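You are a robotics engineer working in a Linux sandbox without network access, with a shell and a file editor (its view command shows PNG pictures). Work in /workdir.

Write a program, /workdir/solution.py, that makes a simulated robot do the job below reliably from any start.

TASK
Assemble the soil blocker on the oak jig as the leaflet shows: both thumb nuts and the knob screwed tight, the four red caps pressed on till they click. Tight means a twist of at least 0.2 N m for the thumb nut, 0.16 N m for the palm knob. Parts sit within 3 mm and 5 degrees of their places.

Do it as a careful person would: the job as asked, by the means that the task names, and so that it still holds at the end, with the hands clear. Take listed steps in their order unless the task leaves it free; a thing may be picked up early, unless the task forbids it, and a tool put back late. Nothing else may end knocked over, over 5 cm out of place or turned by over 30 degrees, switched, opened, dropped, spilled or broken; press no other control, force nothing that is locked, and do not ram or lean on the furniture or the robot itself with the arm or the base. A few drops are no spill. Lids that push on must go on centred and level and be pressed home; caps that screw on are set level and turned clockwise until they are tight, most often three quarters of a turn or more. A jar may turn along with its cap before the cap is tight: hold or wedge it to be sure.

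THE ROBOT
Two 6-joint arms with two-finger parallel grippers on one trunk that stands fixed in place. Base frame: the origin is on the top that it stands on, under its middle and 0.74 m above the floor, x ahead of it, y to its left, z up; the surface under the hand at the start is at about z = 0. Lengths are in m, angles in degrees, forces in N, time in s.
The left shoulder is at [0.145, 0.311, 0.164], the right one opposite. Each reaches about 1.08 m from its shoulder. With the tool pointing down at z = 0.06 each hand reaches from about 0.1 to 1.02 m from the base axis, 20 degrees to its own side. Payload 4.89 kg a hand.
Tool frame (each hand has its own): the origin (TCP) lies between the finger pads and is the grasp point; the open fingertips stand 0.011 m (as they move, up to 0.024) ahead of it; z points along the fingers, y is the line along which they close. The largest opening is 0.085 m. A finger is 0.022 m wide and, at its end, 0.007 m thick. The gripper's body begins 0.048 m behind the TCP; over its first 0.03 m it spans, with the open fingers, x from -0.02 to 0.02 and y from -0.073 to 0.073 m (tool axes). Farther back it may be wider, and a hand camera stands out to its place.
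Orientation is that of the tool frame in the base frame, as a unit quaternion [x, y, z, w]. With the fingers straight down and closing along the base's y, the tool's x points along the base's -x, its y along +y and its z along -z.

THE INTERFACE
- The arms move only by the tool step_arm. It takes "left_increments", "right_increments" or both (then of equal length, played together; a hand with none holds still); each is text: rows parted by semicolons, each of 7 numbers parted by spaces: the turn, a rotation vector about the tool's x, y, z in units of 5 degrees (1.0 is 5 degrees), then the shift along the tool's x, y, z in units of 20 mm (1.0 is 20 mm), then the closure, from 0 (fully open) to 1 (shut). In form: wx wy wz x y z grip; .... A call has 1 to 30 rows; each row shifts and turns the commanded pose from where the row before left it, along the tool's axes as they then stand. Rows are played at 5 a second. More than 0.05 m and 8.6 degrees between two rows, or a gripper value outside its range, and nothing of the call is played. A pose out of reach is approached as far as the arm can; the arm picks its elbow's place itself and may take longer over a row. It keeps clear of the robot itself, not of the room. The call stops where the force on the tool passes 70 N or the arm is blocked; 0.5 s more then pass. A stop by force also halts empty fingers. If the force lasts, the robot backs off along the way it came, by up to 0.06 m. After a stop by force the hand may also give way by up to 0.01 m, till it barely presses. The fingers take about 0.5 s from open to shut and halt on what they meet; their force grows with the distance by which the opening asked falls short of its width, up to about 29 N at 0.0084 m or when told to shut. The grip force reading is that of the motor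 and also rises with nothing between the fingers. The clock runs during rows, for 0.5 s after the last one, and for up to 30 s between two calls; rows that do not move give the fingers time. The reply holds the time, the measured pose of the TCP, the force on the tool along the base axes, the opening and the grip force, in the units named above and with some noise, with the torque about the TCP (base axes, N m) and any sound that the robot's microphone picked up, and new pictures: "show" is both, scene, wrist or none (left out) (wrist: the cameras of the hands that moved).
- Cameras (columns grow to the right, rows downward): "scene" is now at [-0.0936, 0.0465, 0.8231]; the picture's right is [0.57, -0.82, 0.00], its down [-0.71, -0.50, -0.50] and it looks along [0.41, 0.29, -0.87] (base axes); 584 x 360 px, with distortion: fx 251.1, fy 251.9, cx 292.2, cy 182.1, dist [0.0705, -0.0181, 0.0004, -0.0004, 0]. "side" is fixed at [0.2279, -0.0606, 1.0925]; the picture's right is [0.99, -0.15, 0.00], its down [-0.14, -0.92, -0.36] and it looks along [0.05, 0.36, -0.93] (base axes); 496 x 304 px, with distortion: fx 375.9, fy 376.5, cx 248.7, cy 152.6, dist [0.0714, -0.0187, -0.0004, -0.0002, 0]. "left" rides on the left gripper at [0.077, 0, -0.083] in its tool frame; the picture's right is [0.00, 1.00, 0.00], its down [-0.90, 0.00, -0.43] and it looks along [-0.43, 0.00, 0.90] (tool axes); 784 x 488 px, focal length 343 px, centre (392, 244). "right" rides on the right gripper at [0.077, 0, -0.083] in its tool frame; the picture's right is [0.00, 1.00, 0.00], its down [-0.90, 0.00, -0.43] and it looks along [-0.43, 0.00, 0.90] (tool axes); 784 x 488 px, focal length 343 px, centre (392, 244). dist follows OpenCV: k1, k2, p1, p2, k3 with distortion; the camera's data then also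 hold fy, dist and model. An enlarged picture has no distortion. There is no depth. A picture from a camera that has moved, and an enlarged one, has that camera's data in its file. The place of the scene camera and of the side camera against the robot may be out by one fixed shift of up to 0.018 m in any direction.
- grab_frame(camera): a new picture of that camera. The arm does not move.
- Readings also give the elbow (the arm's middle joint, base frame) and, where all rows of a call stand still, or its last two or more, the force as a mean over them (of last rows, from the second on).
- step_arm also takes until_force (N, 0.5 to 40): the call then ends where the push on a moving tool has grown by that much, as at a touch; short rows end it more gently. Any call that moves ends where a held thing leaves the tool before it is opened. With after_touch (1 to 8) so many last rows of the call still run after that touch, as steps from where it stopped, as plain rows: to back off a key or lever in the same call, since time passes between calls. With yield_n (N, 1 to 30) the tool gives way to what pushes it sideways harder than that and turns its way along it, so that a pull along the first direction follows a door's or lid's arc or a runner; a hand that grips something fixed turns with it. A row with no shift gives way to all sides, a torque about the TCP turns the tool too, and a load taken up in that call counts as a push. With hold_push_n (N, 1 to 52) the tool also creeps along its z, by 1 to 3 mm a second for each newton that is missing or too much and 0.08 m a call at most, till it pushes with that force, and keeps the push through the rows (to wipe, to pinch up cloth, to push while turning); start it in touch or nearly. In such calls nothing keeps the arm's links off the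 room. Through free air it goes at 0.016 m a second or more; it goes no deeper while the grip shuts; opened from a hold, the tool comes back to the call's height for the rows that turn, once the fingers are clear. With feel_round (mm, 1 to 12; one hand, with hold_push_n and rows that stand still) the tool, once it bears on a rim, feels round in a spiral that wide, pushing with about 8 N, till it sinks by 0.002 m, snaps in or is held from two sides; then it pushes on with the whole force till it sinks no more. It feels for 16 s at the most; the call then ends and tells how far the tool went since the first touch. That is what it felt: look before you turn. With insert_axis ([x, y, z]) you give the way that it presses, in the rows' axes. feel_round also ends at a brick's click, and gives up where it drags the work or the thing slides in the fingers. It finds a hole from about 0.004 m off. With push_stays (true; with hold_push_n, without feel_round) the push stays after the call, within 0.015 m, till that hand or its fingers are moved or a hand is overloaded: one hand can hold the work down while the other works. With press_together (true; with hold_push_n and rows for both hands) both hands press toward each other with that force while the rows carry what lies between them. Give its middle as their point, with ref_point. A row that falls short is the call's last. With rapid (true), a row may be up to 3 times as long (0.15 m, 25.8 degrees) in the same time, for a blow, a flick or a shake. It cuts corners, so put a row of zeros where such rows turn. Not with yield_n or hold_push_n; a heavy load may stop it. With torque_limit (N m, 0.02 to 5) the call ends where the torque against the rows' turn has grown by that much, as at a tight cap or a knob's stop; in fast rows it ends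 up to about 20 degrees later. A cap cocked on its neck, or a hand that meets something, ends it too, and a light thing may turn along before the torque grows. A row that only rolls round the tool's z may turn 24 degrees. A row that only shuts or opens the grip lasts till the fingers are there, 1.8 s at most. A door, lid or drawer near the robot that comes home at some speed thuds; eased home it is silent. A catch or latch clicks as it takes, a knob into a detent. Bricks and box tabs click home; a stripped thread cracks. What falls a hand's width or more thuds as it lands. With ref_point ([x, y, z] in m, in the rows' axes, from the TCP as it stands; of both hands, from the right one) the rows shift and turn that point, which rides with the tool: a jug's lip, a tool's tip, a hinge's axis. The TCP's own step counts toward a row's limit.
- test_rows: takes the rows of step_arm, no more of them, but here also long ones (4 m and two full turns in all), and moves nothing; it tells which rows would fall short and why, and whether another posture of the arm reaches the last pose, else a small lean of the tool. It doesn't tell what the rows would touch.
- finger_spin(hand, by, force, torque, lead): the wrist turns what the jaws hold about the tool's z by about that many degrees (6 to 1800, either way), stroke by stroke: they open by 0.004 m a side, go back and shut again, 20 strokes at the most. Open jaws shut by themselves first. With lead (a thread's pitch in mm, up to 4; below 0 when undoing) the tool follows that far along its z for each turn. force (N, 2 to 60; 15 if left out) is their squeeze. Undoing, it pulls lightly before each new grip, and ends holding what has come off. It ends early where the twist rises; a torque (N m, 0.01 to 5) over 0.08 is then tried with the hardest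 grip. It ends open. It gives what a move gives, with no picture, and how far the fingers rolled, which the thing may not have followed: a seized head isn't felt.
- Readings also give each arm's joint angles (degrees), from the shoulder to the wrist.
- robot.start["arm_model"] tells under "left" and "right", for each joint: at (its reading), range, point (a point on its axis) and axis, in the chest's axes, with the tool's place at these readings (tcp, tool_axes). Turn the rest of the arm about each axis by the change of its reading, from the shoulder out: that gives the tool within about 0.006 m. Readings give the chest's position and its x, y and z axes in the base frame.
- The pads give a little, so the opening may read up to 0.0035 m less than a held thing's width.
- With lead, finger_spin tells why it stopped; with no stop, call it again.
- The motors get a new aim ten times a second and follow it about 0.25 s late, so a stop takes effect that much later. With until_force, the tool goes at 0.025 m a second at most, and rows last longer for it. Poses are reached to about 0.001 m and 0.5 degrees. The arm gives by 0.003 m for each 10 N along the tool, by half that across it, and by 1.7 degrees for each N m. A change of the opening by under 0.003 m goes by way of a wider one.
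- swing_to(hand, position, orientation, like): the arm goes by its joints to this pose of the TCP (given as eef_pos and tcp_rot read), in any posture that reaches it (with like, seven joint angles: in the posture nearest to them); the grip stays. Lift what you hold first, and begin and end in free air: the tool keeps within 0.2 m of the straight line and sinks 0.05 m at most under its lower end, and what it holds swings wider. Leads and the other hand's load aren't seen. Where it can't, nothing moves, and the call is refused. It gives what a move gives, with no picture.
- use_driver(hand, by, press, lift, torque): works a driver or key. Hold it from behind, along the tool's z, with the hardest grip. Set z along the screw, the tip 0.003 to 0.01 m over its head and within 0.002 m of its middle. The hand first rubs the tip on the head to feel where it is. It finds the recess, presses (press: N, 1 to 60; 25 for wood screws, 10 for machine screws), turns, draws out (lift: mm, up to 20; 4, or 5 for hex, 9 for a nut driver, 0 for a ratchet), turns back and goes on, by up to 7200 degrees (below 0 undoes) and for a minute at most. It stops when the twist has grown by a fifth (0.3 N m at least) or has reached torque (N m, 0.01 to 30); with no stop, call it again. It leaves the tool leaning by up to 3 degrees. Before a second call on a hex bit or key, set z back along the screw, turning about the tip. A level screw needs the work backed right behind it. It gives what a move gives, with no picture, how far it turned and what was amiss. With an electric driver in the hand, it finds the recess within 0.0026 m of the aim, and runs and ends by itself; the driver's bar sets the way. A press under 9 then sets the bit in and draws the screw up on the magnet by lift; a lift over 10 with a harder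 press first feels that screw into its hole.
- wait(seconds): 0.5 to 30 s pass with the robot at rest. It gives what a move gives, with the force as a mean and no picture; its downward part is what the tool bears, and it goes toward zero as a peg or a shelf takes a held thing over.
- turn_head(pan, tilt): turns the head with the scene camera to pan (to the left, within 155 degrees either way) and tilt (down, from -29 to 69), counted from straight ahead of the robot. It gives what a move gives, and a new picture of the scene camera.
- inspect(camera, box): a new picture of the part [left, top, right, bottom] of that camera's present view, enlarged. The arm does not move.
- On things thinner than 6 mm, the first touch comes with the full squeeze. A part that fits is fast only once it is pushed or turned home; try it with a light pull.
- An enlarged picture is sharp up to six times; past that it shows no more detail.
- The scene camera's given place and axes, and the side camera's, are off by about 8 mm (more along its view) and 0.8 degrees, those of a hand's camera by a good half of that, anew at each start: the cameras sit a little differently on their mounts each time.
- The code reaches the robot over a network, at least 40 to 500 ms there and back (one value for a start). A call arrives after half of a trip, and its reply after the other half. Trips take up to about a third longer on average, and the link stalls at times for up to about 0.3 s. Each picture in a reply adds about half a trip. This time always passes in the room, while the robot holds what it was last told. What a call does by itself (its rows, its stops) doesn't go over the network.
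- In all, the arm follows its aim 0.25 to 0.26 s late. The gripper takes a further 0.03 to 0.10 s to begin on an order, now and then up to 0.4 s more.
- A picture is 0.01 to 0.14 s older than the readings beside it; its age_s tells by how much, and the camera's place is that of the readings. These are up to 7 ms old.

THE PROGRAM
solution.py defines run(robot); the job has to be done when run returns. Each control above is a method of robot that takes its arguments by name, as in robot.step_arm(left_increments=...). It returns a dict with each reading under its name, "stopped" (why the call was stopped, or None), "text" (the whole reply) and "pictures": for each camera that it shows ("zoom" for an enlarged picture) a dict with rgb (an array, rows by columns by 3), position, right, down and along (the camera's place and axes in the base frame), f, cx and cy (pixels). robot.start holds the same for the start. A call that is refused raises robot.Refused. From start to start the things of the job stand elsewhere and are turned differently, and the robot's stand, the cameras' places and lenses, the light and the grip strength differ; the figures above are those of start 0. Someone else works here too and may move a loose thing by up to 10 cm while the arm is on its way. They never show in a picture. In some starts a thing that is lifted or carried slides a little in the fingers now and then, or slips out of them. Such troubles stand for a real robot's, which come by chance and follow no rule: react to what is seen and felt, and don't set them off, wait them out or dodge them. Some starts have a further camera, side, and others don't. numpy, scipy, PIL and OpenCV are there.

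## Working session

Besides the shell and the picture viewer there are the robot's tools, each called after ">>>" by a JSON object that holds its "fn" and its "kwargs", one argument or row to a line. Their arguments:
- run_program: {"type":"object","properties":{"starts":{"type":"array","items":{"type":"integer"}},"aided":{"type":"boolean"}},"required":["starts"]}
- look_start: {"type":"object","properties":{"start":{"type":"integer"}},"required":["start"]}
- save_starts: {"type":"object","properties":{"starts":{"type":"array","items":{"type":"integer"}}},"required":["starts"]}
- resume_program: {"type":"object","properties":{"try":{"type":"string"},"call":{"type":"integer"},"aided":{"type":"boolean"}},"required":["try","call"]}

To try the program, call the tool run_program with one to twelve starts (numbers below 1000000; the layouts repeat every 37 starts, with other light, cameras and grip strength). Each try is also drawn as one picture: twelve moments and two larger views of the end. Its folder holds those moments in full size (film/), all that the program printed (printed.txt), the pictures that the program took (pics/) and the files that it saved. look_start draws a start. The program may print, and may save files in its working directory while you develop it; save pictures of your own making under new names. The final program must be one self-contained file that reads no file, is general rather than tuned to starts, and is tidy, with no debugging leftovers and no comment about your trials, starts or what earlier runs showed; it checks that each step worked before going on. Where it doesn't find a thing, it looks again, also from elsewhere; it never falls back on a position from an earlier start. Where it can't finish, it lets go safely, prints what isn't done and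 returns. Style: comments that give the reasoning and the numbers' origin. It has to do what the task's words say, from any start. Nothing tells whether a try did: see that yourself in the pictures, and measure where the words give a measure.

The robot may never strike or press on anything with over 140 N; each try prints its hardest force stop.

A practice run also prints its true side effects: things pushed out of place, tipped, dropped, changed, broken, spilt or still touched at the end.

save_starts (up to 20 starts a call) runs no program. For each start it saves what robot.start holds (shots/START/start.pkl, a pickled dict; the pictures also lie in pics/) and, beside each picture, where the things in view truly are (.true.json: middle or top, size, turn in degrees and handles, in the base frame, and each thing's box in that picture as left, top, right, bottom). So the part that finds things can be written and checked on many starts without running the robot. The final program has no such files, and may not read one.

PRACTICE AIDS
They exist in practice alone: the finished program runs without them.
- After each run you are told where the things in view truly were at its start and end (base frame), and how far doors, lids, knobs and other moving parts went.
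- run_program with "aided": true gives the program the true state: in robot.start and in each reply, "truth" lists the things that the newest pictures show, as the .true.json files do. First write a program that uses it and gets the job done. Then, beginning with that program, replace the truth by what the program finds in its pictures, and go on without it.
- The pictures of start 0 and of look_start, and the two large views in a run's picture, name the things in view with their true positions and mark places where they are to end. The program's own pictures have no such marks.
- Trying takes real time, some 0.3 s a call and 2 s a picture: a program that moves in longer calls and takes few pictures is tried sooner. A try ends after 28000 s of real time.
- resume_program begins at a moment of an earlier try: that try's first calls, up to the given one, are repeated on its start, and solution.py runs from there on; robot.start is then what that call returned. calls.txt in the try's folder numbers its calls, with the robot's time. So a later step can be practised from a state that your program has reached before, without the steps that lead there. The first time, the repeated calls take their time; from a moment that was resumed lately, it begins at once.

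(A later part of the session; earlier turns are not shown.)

```bash
cd /workdir && cat src/d_fit.py src/e_scan.py src/f_hand.py src/g_parts.py
```

```text
# ----------------------------------------------------------------- fitting
def match_edges(shape, pose, view, reach, among):
    """Look across each of the shape's edges, up to `reach` (m), for it in the picture.

    Returns the edge points, the normals of the planes of sight through what
    was found, how clear each find is (0 for none), the size of a pixel there
    and how long a piece of edge each point stands for, as it is seen.
    """
    points, along, outward, kind = shape.edges_from(pose.inv().carry(view.p))
    points, along, outward = pose.carry(points), along @ pose.R.T, outward @ pose.R.T
    seen = view.shows(points)
    for thing in among:
        seen[seen] = ~thing.hides(points[seen], view.p)
    points, along, outward, kind = points[seen], along[seen], outward[seen], kind[seen]
    if not len(points):
        return points, points, kind, kind, kind
    pixel = view.depth(points) / view.f
    spots = view.project(points)
    tangent = view.project(points + along / 2) - view.project(points - along / 2)
    length, tangent = np.linalg.norm(tangent, axis=1) * pixel, unit(tangent)
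    normal = tangent[:, ::-1] * [-1, 1]
    normal *= np.sign(((view.project(points + 1e-4 * outward) - spots) * normal).sum(1))[:, None]
    # A wide search uses a blurred picture, where fine texture is gone.
    span = max(reach / np.median(pixel), 2.0)
    level = int(np.clip(np.log2(span / 3), 0, 4))
    step = 2 ** level / 2
    offsets = step * np.arange(-int(span / step) - 6, int(span / step) + 7)
    line = spots[:, None] + offsets[:, None] * normal[:, None]
    profile = sum(view.sample(line + k * step * tangent[:, None], level) for k in (-3, 0, 3)) / 3
    # Scaled so that a sharp step reads as its height in log colour.
    slope = gaussian_filter1d(profile, 2, axis=1, order=1) * 6
    contrast = np.sqrt((slope ** 2).mean(2)) if shape.tint is None else -slope @ shape.tint
    width = max(2.0, 0.0006 / np.median(pixel) / step)  # a wall's top is 1.3 mm wide
    contrast[kind == RIDGE] = -3 * width ** 2 * gaussian_filter1d(
        profile[kind == RIDGE].mean(2), width, axis=1, order=2)
    peak = np.zeros(contrast.shape, bool)
    peak[:, 1:-1] = (contrast[:, 1:-1] >= contrast[:, :-2]) & (contrast[:, 1:-1] > contrast[:, 2:])
    appeal = np.sqrt(contrast.clip(0)) * peak * (abs(offsets) <= span) * np.exp(-(offsets / span) ** 2)
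    rows, best = np.arange(len(points)), appeal.argmax(1).clip(1, len(offsets) - 2)
    a, b, c = (contrast[rows, best + k] for k in (-1, 0, 1))
    shift = offsets[best] + step * ((a - c) / np.minimum(2 * (a - 2 * b + c), -1e-9)).clip(-1, 1)
    found = spots + shift[:, None] * normal
    planes = unit(np.cross(view.ray(found), view.ray(found + tangent)))
    # Wood grain reaches a contrast of about 0.05, a part's edge 0.2 and more.
    clear = np.clip((b - 0.04) / 0.12, 0, 1) * (appeal[rows, best] > 0)
    return points, planes, clear, pixel, length


def fit(shape, pose, views, slack, reach=0.004, frame=None, among=()):
    """Move the shape until its edges lie on those in the pictures.

    `slack` is how far off the pose may be along and about the axes of `frame`
    (mm, degrees; by default upright at the shape's middle). The things `among`
    may hide some of it. Returns the pose and its quality: the share of the
    edges in sight that the pictures confirm, or nan if it is out of sight.
    """
    middle = pose.at(*shape.middle)
    frame = frame or Pose(middle)
    among = [thing for thing in among if thing.gap(middle[None])[0] < shape.size / 2 + 0.06]
    freedom = np.kron(np.eye(2), frame.R) * np.r_[np.array(slack[:3]) * MM, np.radians(slack[3:])]
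    start, amount = pose, np.zeros(6)
    reaches = [reach] * 2 + [r for r in (0.004, 0.002, 0.001, 0.001, 0.0006) if r <= reach]
    for reach in reaches:
        matches = [match_edges(shape, pose, view, reach, among) for view in views]
        eyes = np.vstack([np.tile(view.p, (len(m[0]), 1)) for view, m in zip(views, matches)])
        points, planes, clear, pixel, length = (np.concatenate(column) for column in zip(*matches))
        if len(points) < 12:
            return start, np.nan
        points = pose.inv().carry(points)
        noise = np.maximum(0.4 * pixel, max(0.0002, reach / 4))
        for _ in range(4):
            placed = pose.carry(points)
            miss = ((placed - eyes) * planes).sum(1)
            pivot = frame.p + freedom[:3] @ amount
            slope = np.c_[planes, np.cross(placed - pivot, planes)] @ freedom
            # Neighbouring samples err alike, so all together count as 30.
            weight = clear / (noise ** 2 + miss ** 2) * 30 * length / length.sum()
            amount -= np.linalg.solve(slope.T * weight @ slope + np.eye(6),
                                      slope.T @ (weight * miss) + amount)
            shift, turn = np.split(freedom @ amount, 2)
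            pose = start.turned(frame.p, Rot.from_rotvec(turn).as_matrix()).shifted(shift)
    miss = ((pose.carry(points) - eyes) * planes).sum(1)
    return pose, np.average(clear * (abs(miss) < np.maximum(pixel, 0.0004)), weights=length)


# --------------------------------------------------------------- searching
def directions(vectors, shape):
    """Edge directions as complex numbers. Without a tint it is not known which
    side is brighter, so the angle is doubled to make opposite ones agree."""
    z = vectors[..., 0] + 1j * vectors[..., 1]
    return z if shape.tint is not None else z * z / np.maximum(abs(z), 1e-9)


def edge_map(shape, views, area, height, cell):
    """Edges in a level plane over `area`, averaged over the views.

    Edges that really are at this height fall together; others smear out.
    """
    x, y = np.meshgrid(*(np.arange(low, high, cell, dtype=np.float32) for low, high in area),
                       indexing="ij")
    points = np.dstack([x, y, np.full_like(x, height)])
    total, count = np.zeros(x.shape, np.complex64), np.zeros(x.shape, np.float32)
    for view in views:
        pixels = view.project(points)
        seen = view.inside(pixels) & ~view.on_fingers(pixels)
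        if not seen.any():
            continue
        blur = np.log2(cell * view.f / np.median(view.depth(points[seen])))
        colour = cv2.GaussianBlur(view.sample(pixels, int(np.clip(blur, 0, 4))), (0, 0), 0.7)
        signal = colour if shape.tint is None else -(colour @ shape.tint)[..., None]
        edges = 2.5 * directions(np.stack(np.gradient(signal, axis=(0, 1)), -1), shape).mean(-1)
        total += seen * edges * abs(edges) / (abs(edges) ** 2 + 0.12 ** 2)  # levels off at 1
        count += seen
    return points, total / np.maximum(count, 2)


def scan(shape, lie, views, area, keep):
    """The `keep` likeliest poses in `area`, for a part that lies like the pose
    `lie` but for a shift along the bench and a turn about the vertical."""
    upright = lie.tilt < 1
    middle = lie.at(*shape.middle)
    height = lie.p[2] + shape.level if upright else middle[2]
    cell = np.clip(shape.size / 130, 0.001, 0.002)
    border = shape.size / 2 + 0.01
    points, edges = edge_map(shape, views, [(a - border, b + border) for a, b in area], height, cell)
    places, _, outward, _ = shape.edges_from(lie.inv().carry(middle + UP))
    places, outward = lie.carry(places) - middle * [1, 1, 0], outward @ lie.R.T
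    near = abs(places[:, 2] - height) < (0.004 if upright else 0.015)
    places, outward = places[near], unit(outward[near, :2])
    half = int(np.linalg.norm(places[:, :2], axis=1).max() / cell) + 2
    period = np.radians(shape.period if upright else 360)
    channels = [cv2.GaussianBlur(part.astype(np.float32), (0, 0), 0.8) for part in (edges.real, edges.imag)]
    best, best_yaw = np.full(edges.shape, -1.0), np.zeros(edges.shape)
    # Steps of the turn that move the part's far end by a cell and a half.
    for yaw in np.arange(0, max(period, 1e-6), 1.5 / half):
        turn = spin(yaw)[:2, :2]
        stencil = np.zeros((2 * half + 1, 2 * half + 1), np.complex64)
        cells = np.round(places[:, :2] @ turn.T / cell).astype(int) + half
        np.add.at(stencil, tuple(cells.T), directions(outward @ turn.T, shape) / len(cells))
        score = sum(cv2.filter2D(channel, -1, part.copy(), borderType=cv2.BORDER_CONSTANT)
                    for channel, part in zip(channels, (stencil.real, stencil.imag)))
        best_yaw[score > best] = yaw
        best = np.maximum(best, score)
    inner = int(border / cell)
    best[:inner] = best[-inner:] = best[:, :inner] = best[:, -inner:] = -1
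    peaks = np.argwhere((best == cv2.dilate(best, np.ones((13, 13)))) & (best > 0.08))
    peaks = sorted(map(tuple, peaks), key=lambda k: -best[k])[:keep]
    centred = lie.shifted(-middle * [1, 1, 0])
    return [(best[k], Pose(points[k] * [1, 1, 0], spin(best_yaw[k])) @ centred) for k in peaks]


# -------------------------------------------------------------------- hand
class Dropped(Exception):
    """The held part has left the fingers."""


class Setback(Exception):
    """One try at a step failed; another may still work."""


class Hand:
    """The left hand: moves to poses, feels, and takes calibrated pictures."""

    def __init__(self, robot):
        self.robot = robot
        self.mount = np.zeros(6)
        self.bias = np.zeros(3)  # where the camera's data put the TCP, less its reading
        self.load = None         # the held thing, with its pose in the tool frame
        self.clicked = False
        self.read(robot.start)
        self.aim = self.pose     # the commanded pose, which rows count from
        self.closure = 1 - min(self.width / FULL_OPEN, 1)

    def read(self, reply):
        self.pose = Pose(reply["left_eef_pos"] + self.bias,
                         Rot.from_quat(reply["left_tcp_rot"]).as_matrix())
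        self.force = np.array(reply.get("left_mean force", reply["left_contact_force"]))
        self.moment = np.array(reply["left_moment"])
        self.width = float(np.clip(reply["left_width"], 0, FULL_OPEN))
        self.stopped = reply["stopped"]
        self.clicked |= any(line.startswith("heard") and ("snap" in line or "click" in line)
                            for line in reply["text"].splitlines())

    def rows(self, path):
        """The text for (pose, closure) points, and the poses that it commands."""
        rows, aims = [], [self.aim]
        for pose, closure in path:
            # The robot rounds rows to 0.01 degrees and 0.1 mm. Rounding
            # here lets each row make up what the one before it lost.
            step = aims[-1].inv() @ pose
            turn = Rot.from_matrix(step.R).as_rotvec(degrees=True).round(2)
            shift = step.p.round(4)
            rows.append(" ".join(f"{v:.4f}" for v in (*turn / 5, *shift / 0.02, closure)))
            aims.append(aims[-1] @ Pose(shift, Rot.from_rotvec(turn, degrees=True).as_matrix()))
        return ";".join(rows), aims

    def play(self, path, still=0, **options):
        """Go through (pose, closure) points, one row each. False if stopped early."""
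        path = list(path) + [path[-1]] * still
        while path:
            rows, aims = self.rows(path[:30])
            self.read(self.robot.step_arm(left_increments=rows, **options))
            self.aim = self.command_left(aims) if self.stopped else aims[-1]
            self.closure = path[:30][-1][1]
            path = [] if self.stopped else path[30:]
            if self.load and self.width < 0.003:
                self.load = None
                raise Dropped()
        return not self.stopped

    def command_left(self, poses):
        """A stop by torque leaves the command at the measured pose; any other
        leaves it on the path, as far as the tool got."""
        if "torque" in self.stopped:
            return self.pose
        fine = [between(a, b, t) for a, b in zip(poses, poses[1:]) for t in np.linspace(0, 1, 21)]
        return min(fine, key=lambda q: np.linalg.norm(q.p - self.pose.p)
                   + 0.1 * np.linalg.norm(turn_between(q.R, self.pose.R)))

    def reaches(self, goal):
        """Whether the robot itself says that it can come down to this pose."""
        above = goal.shifted(0.06 * UP)
        poses = line(self.aim, above, step=1.0, turn=120.0)[1:-1] + [above, goal]
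        rows, _ = self.rows([(pose, self.closure) for pose in poses])
        return "every row is in reach" in self.robot.test_rows(left_increments=rows)["text"]

    def move(self, goal, step=0.035):
        self.follow(line(self.aim, goal, step))

    def follow(self, poses):
        """Go through the poses in free air."""
        goal = poses[-1]
        self.play([(pose, self.closure) for pose in poses], still=1)
        # The joints stick by about 1 mm and 0.1 degrees; a larger gap means
        # that the command is no longer where it was thought to be.
        if (np.linalg.norm(self.pose.p - self.aim.p) > 0.003
                or np.linalg.norm(turn_between(self.pose.R, self.aim.R)) > 0.007):
            self.aim = self.pose
        if (np.linalg.norm(self.pose.p - goal.p) > 0.01
                or np.linalg.norm(turn_between(self.pose.R, goal.R)) > 0.05):
            raise Setback(f"the hand did not get to its goal ({self.stopped or 'out of reach'})")

    def settle(self, goal, within, tip=(0, 0, 0), length=0.0):
        """Go to the goal till a tool point, and all within `length` of it, is
        no more than `within` beside its place.

        The joints stick by about half a millimetre, anew after each move, and
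        keep that error on the way straight down. So the hand bobs until the
        error happens to be small, and takes only part of it for a lasting one.
        """
        self.move(goal, step=0.015)
        for _ in range(10):
            miss = goal.at(*tip) - self.pose.at(*tip)
            twist = turn_between(self.pose.R, goal.R)[2]
            if np.hypot(*miss[:2]) + length * abs(twist) < within:
                break
            aim = self.aim.shifted(0.4 * miss * [1, 1, 0])
            if length * abs(twist) > within / 2:
                aim = aim.turned(aim.at(*tip), spin(0.4 * twist))
            if np.linalg.norm(aim.p - goal.p) > 0.004:
                break  # something holds the hand; it is not to be forced
            self.play([(aim.shifted(0.004 * UP), self.closure), (aim, self.closure)])

    def feel(self, way, force, step=0.003):
        """Shift by `way` until the push grows by `force`. True if it did."""
        count = max(1, int(np.ceil(np.linalg.norm(way) / step)))
        poses = [self.aim.shifted(way * (k + 1) / count) for k in range(count)]
        return not self.play([(pose, self.closure) for pose in poses], until_force=force)

    def lower_to(self, height, force, step=0.003):
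        """Go straight down till the TCP is at this height or the push grows by `force`."""
        return self.feel(UP * (height - self.pose.p[2]), force, step)

    def open_to(self, width):
        self.load = None
        self.play([(self.aim, 1 - width / FULL_OPEN)])

    def shut(self):
        self.play([(self.aim, 1.0)], still=1)

    def look(self):
        picture = self.robot.grab_frame(camera="left")["pictures"]["left"]
        return View(picture, self.width, self.mount)

    def look_at(self, points):
        """An enlarged picture of these points, with 12 mm of room round them."""
        seen = (self.pose @ CAMERA @ mount_pose(self.mount)).inv().carry(points)
        depth = np.maximum(seen[:, 2:], 0.05)
        low, high = (PICTURE / 2 + FOCAL_LENGTH * (seen[:, :2] + room) / depth for room in (-0.012, 0.012))
        low, high = low.min(0).clip(0, PICTURE), high.max(0).clip(0, PICTURE)
        half = PICTURE / 2 * np.clip(((high - low) / PICTURE).max(), 1 / 6, 1)  # sharp up to 6 times
        if half[0] > 0.45 * PICTURE[0]:
            return self.look()
        middle = np.clip((low + high) / 2, half, PICTURE - half)
        box = [int(v) for v in (*(middle - half), *(middle + half))]
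        return View(self.robot.inspect(camera="left", box=box)["pictures"]["zoom"], self.width, self.mount)


# ------------------------------------------------------------------- parts
@dataclass(eq=False)
class Part:
    """How a kind of part is handled. Heights are of its foot over the bench, in m."""
    shape: Shape
    count: int
    rest: float               # on its stand
    gates: tuple              # where it meets the tips or the rim that it has to pass
    seat: float               # in the finished blocker
    width: float              # between the pads
    opening: float            # of the fingers, to go round it
    release: float            # of the fingers, to leave it among the rods
    spots: tuple              # where the pads may hold it, best first
    sink: float               # how far the pads reach below that spot
    lean: float               # of the tool against its axis, by choice
    play: float               # how true the hand is set for it: half of what its seat allows
    lies: tuple = ()          # tilts at which it can also come to rest (degrees)
    reversible: bool = False  # the same upside down
    thread: float = 0.0       # how far it screws down from where it first rests
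    pitch: float = 0.0
    turning: float = 0.0      # the tool's lean while it screws it down
    tight: float = 0.0        # the twist that the task asks for (N m)


RIM, STUD_TIP, ROD_TOP = 0.095, 0.125, 0.1995
# In the leaflet's order. A lean of 25 degrees has the camera looking straight
# down; 45 keeps the hand clear of the rod next to a nut. The guide bar is held
# off its middle so that the camera passes beyond the last rod.
PARTS = [
    Part(MOULD, 1, rest=0.0, gates=(0.066,), seat=0.020, width=0.054, opening=0.085, release=0.075,
         spots=((0, 0, 0.064),), sink=0.011, lean=10, play=0.001),
    Part(EJECTOR, 4, rest=0.006, gates=(RIM - 0.010,), seat=0.058, width=0.008, opening=0.036, release=0.026,
         spots=((0, 0, 0.123), (0, 0, 0.075)), sink=0.014, lean=25, play=0.0007, lies=(98.7,)),
    Part(GUIDE_BAR, 1, rest=0.014, gates=(ROD_TOP, STUD_TIP), seat=0.105, width=0.024, opening=0.034,
         release=0.032, spots=((-PITCH * MM, 0, 0.005),), sink=0.0045, lean=0, play=0.0009, reversible=True),
    Part(NUT, 2, rest=0.008, gates=(STUD_TIP,), seat=0.115, width=0.025, opening=0.04, release=0.033,
         spots=((0, 0, 0.007),), sink=0.005, lean=45, play=0.0004, lies=(90,), reversible=True,
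         thread=0.006, pitch=0.001, turning=75, tight=0.2),
    Part(SPRING, 4, rest=0.008, gates=(ROD_TOP,), seat=0.115, width=0.0143, opening=0.03, release=0.026,
         spots=((0, 0, 0.05),), sink=0.014, lean=25, play=0.0006, lies=(90,), reversible=True),
    Part(PRESS_BAR, 1, rest=0.014, gates=(ROD_TOP,), seat=0.180, width=0.024, opening=0.034, release=0.034,
         spots=((0, 0, 0.005),), sink=0.0045, lean=10, play=0.0008),
    Part(CAP, 4, rest=0.008, gates=(ROD_TOP,), seat=0.191, width=0.0157, opening=0.03, release=0.023,
         spots=((0, 0, 0.007),), sink=0.0045, lean=25, play=0.0004, lies=(90, 180)),
    Part(KNOB, 1, rest=0.0, gates=(0.202,), seat=0.190, width=0.0415, opening=0.06, release=0.052,
         spots=((0, 0, 0.036),), sink=0.009, lean=25, play=0.0004, lies=(73, 90, 180),
         thread=0.0077, pitch=0.00125, turning=25, tight=0.16),
]


def lying(shape, tilt, floor):
    """The shape's pose when it rests on a level floor at this tilt."""
    pose = Pose([0, 0, 0], Rot.from_euler("x", tilt, degrees=True).as_matrix())
    return pose.at_height(floor - pose.carry(shape.corners)[:, 2].min())


def twins(shape, pose, step=15, reversible=False):
    """The poses in which the shape is the same as at `pose`."""
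    over = Pose(2 * shape.middle * UP, np.diag([1, -1, -1]))
    for pose in [pose, pose @ over][:1 + reversible]:
        first = 0.0
        if not shape.period:  # count from where its y is level, or along the base's y
            first = np.arctan2(pose.R[2, 1], pose.R[2, 0]) if 10 < pose.tilt < 170 else -pose.yaw
        for turn in np.radians(np.arange(0, 360, shape.period or step)):
            yield pose @ Pose([0, 0, 0], spin(first + turn))
```

```bash
cd /workdir && cat src/h_plan.py
```

```text
# ---------------------------------------------------------------- planning
ARM_BASE = np.array([0.06, 0.42, 0.164])  # where the first two joints' axes meet
SAG = 0.02                                # room under a load, for it to slide in the fingers
WALL = 0.74                               # behind the bench
# The leaflet's easel leans on the wall at the back right of the work.
EASEL = Solid(np.r_[block(205, 440, 0, 0, 637, -35), block(90, 440, 290, 290, 695, -35)]).skin(0.015)


def wrist_joints(tool, spare=0.0):
    """Middles of the wrist's housings, or None where the arm is within `spare`
    degrees of a place where it is not to go.

    The lengths are those of robot.start["arm_model"].
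    """
    wrist = tool.at(0, 0, -0.242)
    x, y, _ = wrist - ARM_BASE
    heading = np.arctan2(y, x) + np.arcsin(0.134 / max(np.hypot(x, y), 0.134))
    left = spin(heading)[:, 1]
    across = np.cross(tool.R[:, 2], left)
    link = unit(across)
    roll = np.arctan2(np.cross(link, tool.R[:, 0]) @ tool.R[:, 2], -link @ tool.R[:, 0])
    joints = np.array([wrist, wrist - 0.1 * link, wrist - 0.1 * link + 0.127 * left])
    # Past a heading of 51 degrees the shoulder's housing meets the blocker.
    # The last joint ends at 175 degrees, the arm at 0.82 m, and the wrist
    # loses a freedom where the tool points across the arm.
    arc = np.radians(spare) * 0.4
    allowed = (np.degrees(heading) < 48.5 - spare and np.degrees(abs(roll)) < 170 - spare
               and np.linalg.norm(across) > np.sin(np.radians(20 + spare))
               and np.linalg.norm(joints[2] - ARM_BASE) < 0.8 - arc and joints[:, 0].max() < WALL - 0.065 - arc)
    return joints if allowed else None


class Room:
    """What the hand has to stay clear of, as points on its surfaces."""

    def __init__(self, things):
        self.points = np.vstack([EASEL] + [thing.pose.carry(thing.shape.skin) for thing in things])

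    def lift(self, tool, opening, margin, floor, load=None):
        """How far the hand must rise from `tool` to be over the floor, and by
        `margin` over or beside all else. Where it need not, it can come
        straight down to that pose."""
        joints = wrist_joints(tool)
        if joints is None:
            return np.inf
        reach = np.maximum((0.06 + margin) ** 2 - cdist(self.points[:, :2], joints[:, :2], "sqeuclidean"), 0)
        needs = [floor + 0.06 - joints[:, 2].min(),
                 (self.points[:, 2:] + np.sqrt(reach) - joints[:, 2])[reach > 0].max(initial=-1)]
        pieces = [(tool, piece) for piece in fingers(round(opening, 3)) + HAND_BODY]
        if load:
            pieces += [((tool @ load.pose).shifted(-SAG * UP), piece) for piece in load.shape.solids]
        for pose, piece in pieces:
            corners = pose.carry(piece.hull.points)
            low, high = corners.min(0) - margin, corners.max(0) + margin
            near = self.points[((self.points[:, :2] > low[:2]) & (self.points[:, :2] < high[:2])).all(1)]
            enters, leaves = piece.cut(pose.inv().carry(near), pose.R[2], margin)
            needs += [floor - corners[:, 2].min(), -enters[enters < leaves].min(initial=1)]
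        return max(needs)

    def squeeze(self, tool, opening, floor, spare):
        """The cost of the nearness of things to the hand; infinite under 1 mm."""
        if wrist_joints(tool, spare) is None or self.lift(tool, opening, 0.001, floor) > 0:
            return np.inf
        return next((cost for margin, cost in ((0.005, 0), (0.003, 4))
                     if self.lift(tool, opening, margin, floor) <= 0), 12)

    def route(self, stops, opening, floor, load):
        """Tool poses through the stops and over all things between; None if the arm can't."""
        poses = stops[:1] + [pose for a, b in zip(stops, stops[1:])
                             for pose in line(a, b.at_height(a.p[2]), step=0.025)]
        # The margin is half a row's step and more; it grows from what there is at the ends.
        from_end = cdist([pose.p[:2] for pose in poses], [stops[0].p[:2], stops[-1].p[:2]]).min(1)
        turned = cdist([angles(pose.R) for pose in poses], [angles(stops[0].R), angles(stops[-1].R)]).min(1)
        margins = np.minimum(0.003 + from_end / 2 + turned * MM, 0.015)
        needs = np.array([pose.p[2] + self.lift(pose, opening, margin, floor, load)
                          for pose, margin in zip(poses, margins)])
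        if needs.max() > 0.5:
            return None
        # A part is carried no higher than it has to be, climbing 30 mm a row.
        needs = np.maximum(needs, min(stops[0].p[2], stops[-1].p[2]))
        apart = abs(np.subtract.outer(*[np.arange(len(poses))] * 2))
        heights = (needs - 0.03 * np.maximum(apart - 1, 0)).max(1)
        poses = [pose.at_height(z) for pose, z in zip(poses, heights)]
        return line(stops[0], poses[0], step=0.025) + poses[1:] + line(poses[-1], stops[-1], step=0.025)


def grip_pose(spot, axes, width, sink):
    """Tool pose with `spot` between the pads, whose lowest corner is `sink` below it."""
    downward = unit(-axes[2] * [1, 0, 1])  # in the plane of the pads
    # At a lean the pads' corner goes under the spot; they are 22 mm wide.
    across = 0.011 * np.clip(2 * downward[0], -1, 1)
    sink -= (0.011 - abs(across)) * abs(downward[0])
    # Leaning more than 45 degrees, the corner has to go past it as well.
    forward = np.cross([0, -np.sign(downward[0]), 0], downward)
    past = 0.011 * np.clip((0.707 - downward[2]) / 0.45, 0, 1)
    return Pose(spot + axes @ (sink * downward + past * forward - [across, 0, fingertip(width)]), axes)


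@dataclass
class Grip:
    tool: Pose  # where the hand shuts
    held: Pose  # the part in the tool frame, once the pads have squared it up
    spot: tuple
    kind: tuple  # grips of one kind hold the part alike


def cheapest(options, extra, possible):
    """Of (cost, option) pairs the best possible one, with its cost. The added
    cost extra(option) is slow to work out, so it is asked only where it matters."""
    best, least = None, np.inf
    for cost, option in sorted(options, key=lambda pair: pair[0]):
        if cost >= least:
            break
        cost += extra(option)
        if cost < least and possible(option):
            best, least = option, cost
    return best, least


def awkwardness(axes, most_lean=62):
    """The cost of a tool's attitude. Past these leans its camera or its body
    is lower than the fingertips."""
    yaw, roll, lean = angles(axes)
    if abs(roll) > 32 or not -48 < lean < most_lean:
        return np.inf
    return 0.1 * abs(yaw) + 1.5 * abs(roll) + 0.5 * max(abs(lean) - 45, 0)


def choose_seat(part, held, seats, things, floor, reaches, spare=1):
    """The best of the seats and their twins for a part held like this, and its cost."""
    room = Room(things)
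    options = [(awkwardness(twin.R @ held.R.T, most_lean=95), twin)
               for seat in seats for twin in twins(part.shape, seat, step=10)]
    return cheapest(options, lambda seat: room.squeeze(seat @ held.inv(), part.release, floor, spare),
                    lambda seat: reaches(seat @ held.inv()))


def choose_grip(part, thing, seats, things, bench, reaches):
    """The best way to take hold of the thing from which it can go to one of the seats."""
    floor = thing.corners[:, 2].min()
    others = [other for other in things if other is not thing]
    room, options, onward = Room(things), [], {}
    leans = {part.lean, part.lean + 10, *range(-135, 136, 15)}
    # A bar that lies close by the mould needs the knuckles rolled away from it,
    # and an ejector's round rod can be held askew to its square plate.
    rolls = range(-12, 13, 3) if part.shape.period == 180 else (0,)
    skews = range(0, 90, 15) if part.shape is EJECTOR else (0,)
    for twin in twins(part.shape, thing.pose, reversible=part.reversible):
        for (rank, spot), lean, roll, skew in itertools.product(enumerate(part.spots), leans, rolls, skews):
            axes, point = twin.R @ down(skew, lean), twin.at(*spot)
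            turn = spin(0) if not roll else Rot.from_rotvec(np.radians(roll) * twin.R[:, 0]).as_matrix()
            overhang = np.linalg.norm((point - thing.middle)[:2])  # its weight twists it in the pads
            cost = (awkwardness(turn @ axes) + 0.5 * abs(lean - part.lean) + 15 * rank + 10 * bool(skew)
                    + 500 * overhang)
            if cost < np.inf:
                # The lower fingertip stays just over what the thing rests on.
                dip = abs((turn @ axes)[2, 1]) * (part.width / 2 + 0.008)
                tool = grip_pose(point, axes, part.width, min(part.sink, point[2] - floor - 0.0007 - dip))
                options.append((cost, Grip(tool.turned(point, turn), tool.inv() @ twin, spot, (rank, lean, skew))))

    def trouble(grip):
        if grip.kind in onward and onward[grip.kind][0] is None:
            return np.inf
        cost = room.squeeze(grip.tool, part.opening, floor, spare=2)
        if cost < np.inf and grip.kind not in onward:
            onward[grip.kind] = choose_seat(part, grip.held, seats, others, bench, reaches, spare=4)
        if cost == np.inf or onward[grip.kind][0] is None:
            return np.inf
        seat, later = onward[grip.kind]
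        return cost + later + 0.04 * abs(angles(seat.R @ grip.held.R.T) - angles(grip.tool.R))[0]

    return cheapest(options, trouble, lambda grip: reaches(grip.tool))[0]


def vantage(point, distance, yaw, lean):
    """Tool pose that has the point just above the picture's middle, clear of the fingers."""
    axes = down(yaw, lean)
    return Pose(point - axes @ CAMERA.at(0, -0.05 * distance, distance), axes)
```

```bash
cd /workdir && sed -n 1,290p src/i_job.py
```

```text
# --------------------------------------------------------------------- job
BENCH = [(0.03, 0.72), (-0.15, 0.72)]  # the part of it that is searched: x, y
# TCP place, yaw and lean. They cover the bench, from angles that differ enough
# to calibrate the camera's mount, with the fingertips over the ejectors' rods.
SURVEY = [((0.56, 0.50, 0.24), 0, 25), ((0.38, 0.47, 0.22), 0, 15), ((0.40, 0.44, 0.24), 80, 0),
          ((0.40, 0.42, 0.24), 165, -10), ((0.46, 0.27, 0.26), 90, 15), ((0.52, 0.24, 0.26), 0, 25),
          ((0.28, 0.15, 0.20), 0, 10), ((0.30, 0.17, 0.22), -90, 10), ((0.40, 0.36, 0.24), -90, 5)]
# Yaw and lean for looks at one place from several sides, best first.
SIDES = [(0, 25), (-80, 0), (80, 0), (0, 0), (-80, 45), (60, 45), (0, 50), (-40, 25), (40, 25)]
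MIDWAY = Pose([0.42, 0.28, 0.3], down(0))  # where the wrist is free to turn either way
HEADROOM = 0.055  # kept over the bench on the way; the parts' stands and pegs are lower
NUDGES = [(0, 0), (0, 0), (1, 0), (-1, 0), (0, 1), (0, -1), (1.5, 1.5), (-1.5, -1.5), (1.5, -1.5), (-1.5, 1.5)]


class Job:
    def __init__(self, robot):
        self.robot, self.hand = robot, Hand(robot)
        self.bench, self.jig = 0.0, None
        self.loose = {part: [] for part in PARTS}
        self.fitted = {part: [] for part in PARTS}
        self.done = {part: 0 for part in PARTS}
        self.spare = None      # a free place on the bench
        self.last_seen = None  # where a part was when it went missing

    def things(self, but=None):
        known = itertools.chain([self.jig], *self.fitted.values(), *self.loose.values())
        return [thing for thing in known if thing and thing is not but]

    # ---- going about

    def travel(self, goal):
        hand, room = self.hand, Room(self.things())
        for stops in ([hand.aim, goal], [hand.aim, MIDWAY, goal]):
            poses = room.route(stops, hand.width, self.bench + HEADROOM, hand.load)
            if poses:
                return hand.follow(poses)
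        raise Setback("there is no clear way for the arm")

    def stand_to_look(self, pose):
        """Go to the pose, or as far over it as things require. False if the arm can't."""
        rise = Room(self.things()).lift(pose, self.hand.width, 0.015, self.bench + HEADROOM)
        if rise > 0.15 or wrist_joints(pose, spare=2) is None or not self.hand.reaches(pose.shifted(max(rise, 0) * UP)):
            return False
        self.travel(pose.shifted(max(rise, 0) * UP))
        return True

    def looks_at(self, point, distance, count, take):
        """Pictures of a place from `count` sides, each made by take()."""
        views = []
        for side in SIDES:
            if len(views) < count and self.stand_to_look(vantage(point, distance, *side)):
                views.append(take())
        return views

    # ---- finding things

    def survey(self):
        """Calibrate the camera, and find the bench's height, the jig and the parts."""
        hand, views, offsets = self.hand, [], []
        # The right arm cannot reach the jig; it moves 0.29 m out of the left one's way.
        self.robot.step_arm(right_increments=";".join(["0 0 0 0.5 -2 0 0"] * 7))
        for place, yaw, lean in SURVEY:
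            hand.move(Pose(place, down(yaw, lean)))
            views.append(hand.look())
            offsets.append(views[-1].tool.p - hand.pose.p)
        hand.mount, specks = calibrate_mount(views)
        hand.bias = np.mean(offsets, axis=0)
        hand.aim, hand.pose = hand.aim.shifted(hand.bias), hand.pose.shifted(hand.bias)
        for view in views:
            view.set_mount(hand.mount)
        # The bench is the level that most specks lie on.
        heights = specks[:, 2]
        level = max(heights, key=lambda z: (abs(heights - z) < 0.001).sum())
        self.bench = np.median(heights[abs(heights - level) < 0.002])
        for more in ([], *SIDES[1:3]):
            if more and self.stand_to_look(vantage(np.array([0.3, 0.4, 0]), 0.4, *more)):
                views.append(hand.look())
            found = self.spot(JIG, [lying(JIG, 0, self.bench)], views, BENCH, 1, level=True)
            if found:
                break
        else:
            raise Setback("the jig was not found")
        self.jig = found[0]
        self.jig.pose = Pose([*self.jig.pose.p[:2], self.bench],
                             spin(np.pi / 2 + wrap(self.jig.pose.yaw - np.pi / 2, np.pi)))
        self.take_stock(views, BENCH)

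    def spot(self, shape, lies, views, area, count, level):
        """Up to `count` things of this shape in the views, where no known thing is."""
        slack = (4, 4, 3, 0, 0, 4) if level else (4, 4, 5, 5, 5, 5)
        known, found = self.things(), []

        def free(thing):
            skin = thing.pose.carry(shape.skin)
            return all((other.gap(skin) < 0.001).mean() < 0.3 for other in known + found)

        guesses = [pose for lie in lies for _, pose in scan(shape, lie, views, area, count + 9)
                   if free(Thing(shape, pose))]
        fits = [fit(shape, pose, views, slack, among=known) for pose in guesses]
        for pose, _ in sorted((f for f in fits if f[1] > SEEN), key=lambda f: -f[1]):
            if len(found) < count and free(Thing(shape, pose)):
                found.append(Thing(shape, pose))
        return found

    def missing(self, part):
        return part.count - len(self.fitted[part]) - len(self.loose[part])

    def take_stock(self, views, area):
        """Forget the parts that have gone, and look for the missing ones on their stands."""
        for things in self.loose.values():
            things[:] = [thing for thing in things if not fit(
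                thing.shape, thing.pose, views, (2, 2, 2, 1, 1, 2), among=self.things(but=thing))[1] < 0.7 * thing.sure]
        for part in PARTS:
            if self.missing(part):
                lie = lying(part.shape, 0, self.bench + part.rest)
                self.loose[part] += self.spot(part.shape, [lie], views, area, self.missing(part), level=True)

    def examine(self, thing):
        """Fix all six freedoms of the thing's pose from close by. False if it is not there."""
        views = self.looks_at(thing.middle, 0.16 + thing.shape.size / 3, 3,
                              lambda: self.hand.look_at(thing.corners))
        if not views:
            return False
        among = self.things(but=thing)
        thing.pose, quality = fit(thing.shape, thing.pose, views, (5, 5, 5, 8, 8, 8), among=among)
        if thing.pose.tilt < 3 and thing.shape.size < 0.1:  # closer than a small part's tilt can be seen
            level = Pose(thing.pose.p, spin(thing.pose.yaw))
            thing.pose, quality = fit(thing.shape, level, views, (3, 3, 3, 0, 0, 3), among=among)
        thing.sure = np.clip(0.65 * quality, FAINT, SEEN)
        return quality > 1.25 * FAINT

    def search(self, part):
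        """Look for a missing part: round where it was last, then over the whole bench."""
        hand, shape, views = self.hand, part.shape, []
        for wide in (False, True):
            if wide:
                area = BENCH
                views += [hand.look() for place, yaw, lean in SURVEY
                          if self.stand_to_look(Pose(place, down(yaw, lean)))]
            elif self.last_seen is None:
                continue
            else:
                area = [(max(low, at - 0.17), min(high, at + 0.17))
                        for at, (low, high) in zip(self.last_seen, BENCH)]
                views += self.looks_at(np.r_[np.mean(area, axis=1), self.bench], 0.33, 4, hand.look)
            before = list(self.loose[part])
            self.take_stock(views, area)
            # It may have come to rest on the bench, a stand or the jig's base.
            lies = [lying(shape, tilt, self.bench + floor)
                    for tilt in (0, *part.lies) for floor in (0, 0.007, 0.014, 0.02)]
            found = [thing for thing in self.loose[part] if thing not in before]
            for thing in found or self.spot(shape, lies, views, area, 3, level=False):
                self.loose[part] = [thing] + [other for other in self.loose[part] if other is not thing]
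                if self.examine(thing):
                    return
                self.loose[part].remove(thing)

    # ---- taking hold

    def take(self, part, seat):
        """Pick up a loose part so that it can go to the seat. One that lies
        the wrong way up for that is first turned over on the bench."""
        for _ in range(5):
            if not self.loose[part] or self.last_seen is not None:
                self.search(part)
                self.last_seen = None
            if not self.loose[part]:
                raise Setback("it was not found")
            thing = self.loose[part][0]
            # Moving it to the free place has to bring it nearer to upright if it is there already.
            moved = self.spare is not None and np.linalg.norm((thing.middle - self.spare)[:2]) < 0.04
            tilts = [tilt for tilt in (0, *part.lies) if tilt < thing.pose.tilt + (-20 if moved else 20)]
            for seats in [[seat]] + [self.spare_seats(part, [tilt]) for tilt in tilts]:
                grip = choose_grip(part, thing, seats, self.things(), self.bench, self.hand.reaches)
                if grip:
                    break
            else:
                self.loose[part].append(self.loose[part].pop(0))
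                raise Setback("it lies where the hand cannot take it")
            if self.close_in(part, thing, grip) and self.pick(part, thing, grip):
                if seats == [seat]:
                    return grip
                self.set_down(part, seats)
        raise Setback("it could not be brought into the hand")

    def close_in(self, part, thing, grip):
        """Hover over the grip and look again. False if the grip has to be planned anew."""
        hand = self.hand
        hand.open_to(part.opening)
        self.travel(grip.tool.shifted(max(0.035, 0.35 * part.shape.size) * UP))
        pose, quality = fit(part.shape, thing.pose, [hand.look_at(thing.corners)],
                            (4, 4, 0.1, 0.3, 0.3, 4), among=self.things(but=thing))
        if not quality > thing.sure:
            self.lose(part, thing)
            return False
        change = pose @ thing.pose.inv()
        moved = np.linalg.norm(change.carry(thing.corners) - thing.corners, axis=1).max()
        thing.pose, grip.tool = pose, change @ grip.tool
        return moved < 0.002

    def lose(self, part, thing):
        self.loose[part].remove(thing)
        self.last_seen = thing.middle

    def pick(self, part, thing, grip):
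        """Grip and lift the thing. False if it slid and was put back."""
        hand = self.hand
        hand.settle(grip.tool.shifted((part.sink + 0.014) * UP), within=0.0008)
        hand.lower_to(grip.tool.p[2], force=5)
        if hand.pose.p[2] < grip.tool.p[2] + 0.002:
            hand.shut()
        # The pads give, so the opening reads up to 3.5 mm under the part's width.
        if not -0.0035 < hand.width - part.width < 0.002:
            hand.open_to(part.opening)
            hand.move(hand.aim.shifted(0.04 * UP), step=0.015)
            self.lose(part, thing)
            raise Setback("the fingers did not get round it")
        self.loose[part].remove(thing)
        # The pads centre the part; along them it stays where it was.
        spot = grip.held.at(*grip.spot)
        miss = hand.pose.R.T @ (grip.tool.at(*spot) - hand.pose.at(*spot))
        grip.held = grip.held.shifted(miss * [1, 0, 1])
        hand.load = Thing(part.shape, grip.held)
        if part.shape is MOULD and self.spare is None:
            self.spare = thing.pose.p
        hand.move(hand.aim.shifted(0.03 * UP), step=0.012)
        if self.still_held(grip):
            return True
        hand.lower_to(grip.tool.p[2], force=3)
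        self.leave(part)
        self.loose[part].insert(0, thing)
        return False

    def still_held(self, grip):
        """See how the part sits in the fingers now. False if it has to be gripped anew."""
        hand, load = self.hand, self.hand.load
        view = hand.look_at(hand.pose.carry(load.corners))
        pivot = grip.held.at(*grip.spot)
        # Between flat pads it can slide along them, swing about their normal and
        # spin. One picture shows a small slide's depth or a small part's swing poorly.
        swings = (0, 7, -7, 15, -15) if load.shape.size > 0.1 else (0,)
        slides = [slide for slide in (0, 0.007, 0.013, 0.019, 0.026) if slide < load.shape.size / 2]

        def refit(slide, swing):
            held = grip.held.turned(pivot, Rot.from_euler("y", swing, degrees=True).as_matrix())
            pose = (view.tool @ held).shifted(-slide * UP)
            return fit(load.shape, pose, [view], (2, 0.3, 2 if slide else 0.1, 0.3, 3 if swings[1:] else 0.1, 3),
                       frame=Pose(pose.at(*grip.spot), pose.R))

        pose, quality = refit(0, 0)
        if not quality > 0.85:
            tries = [refit(*change) for change in itertools.product(slides, swings)]
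            pose, quality = max([(pose, quality + 0.12)] + tries, key=lambda f: np.nan_to_num(f[1]))
        if quality < FAINT + 0.12:
            return False
        load.pose = view.tool.inv() @ pose
        return (np.linalg.norm(load.pose.at(*grip.spot) - pivot) < 0.004
                and np.degrees(np.linalg.norm(turn_between(load.pose.R, grip.held.R))) < 6)

    # ---- putting down

    def spare_seats(self, part, tilts):
        """The ways to lay a part on the free place at these tilts."""
        lies = [lying(part.shape, tilt, self.bench) for tilt in tilts]
        return [] if self.spare is None else [
            Pose(self.spare * [1, 1, 0], spin(yaw)) @ lie.shifted(-lie.at(*part.shape.middle) * [1, 1, 0])
            for lie in lies for yaw in np.radians(np.arange(0, 360, 30))]

    def set_down(self, part, seats):
        """Put the held part on the bench by touch and let go of it there."""
        hand = self.hand
        held = hand.load.pose
        seat, _ = choose_seat(part, held, seats, self.things(), self.bench, hand.reaches)
        if seat:
            tool = seat @ held.inv()
        else:  # as it hangs
            tool = hand.aim if self.spare is None else hand.aim.shifted(self.spare - hand.aim.p)
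            tool = tool.at_height(0).shifted(UP * (self.bench - tool.at_height(0).carry(hand.load.corners)[:, 2].min()))
        self.travel(tool.shifted(HEADROOM * UP))
        hand.lower_to(tool.p[2] - 0.005, force=3)
        self.last_seen = hand.pose.at(*hand.load.middle)
        self.leave(part)

    def leave(self, part):
        hand = self.hand
        hand.open_to(part.release)
        hand.move(hand.aim.shifted(0.03 * UP), step=0.012)

    def insert(self, part, grip, seat):
        """Carry the held part to its seat and lower it till it rests there."""
```

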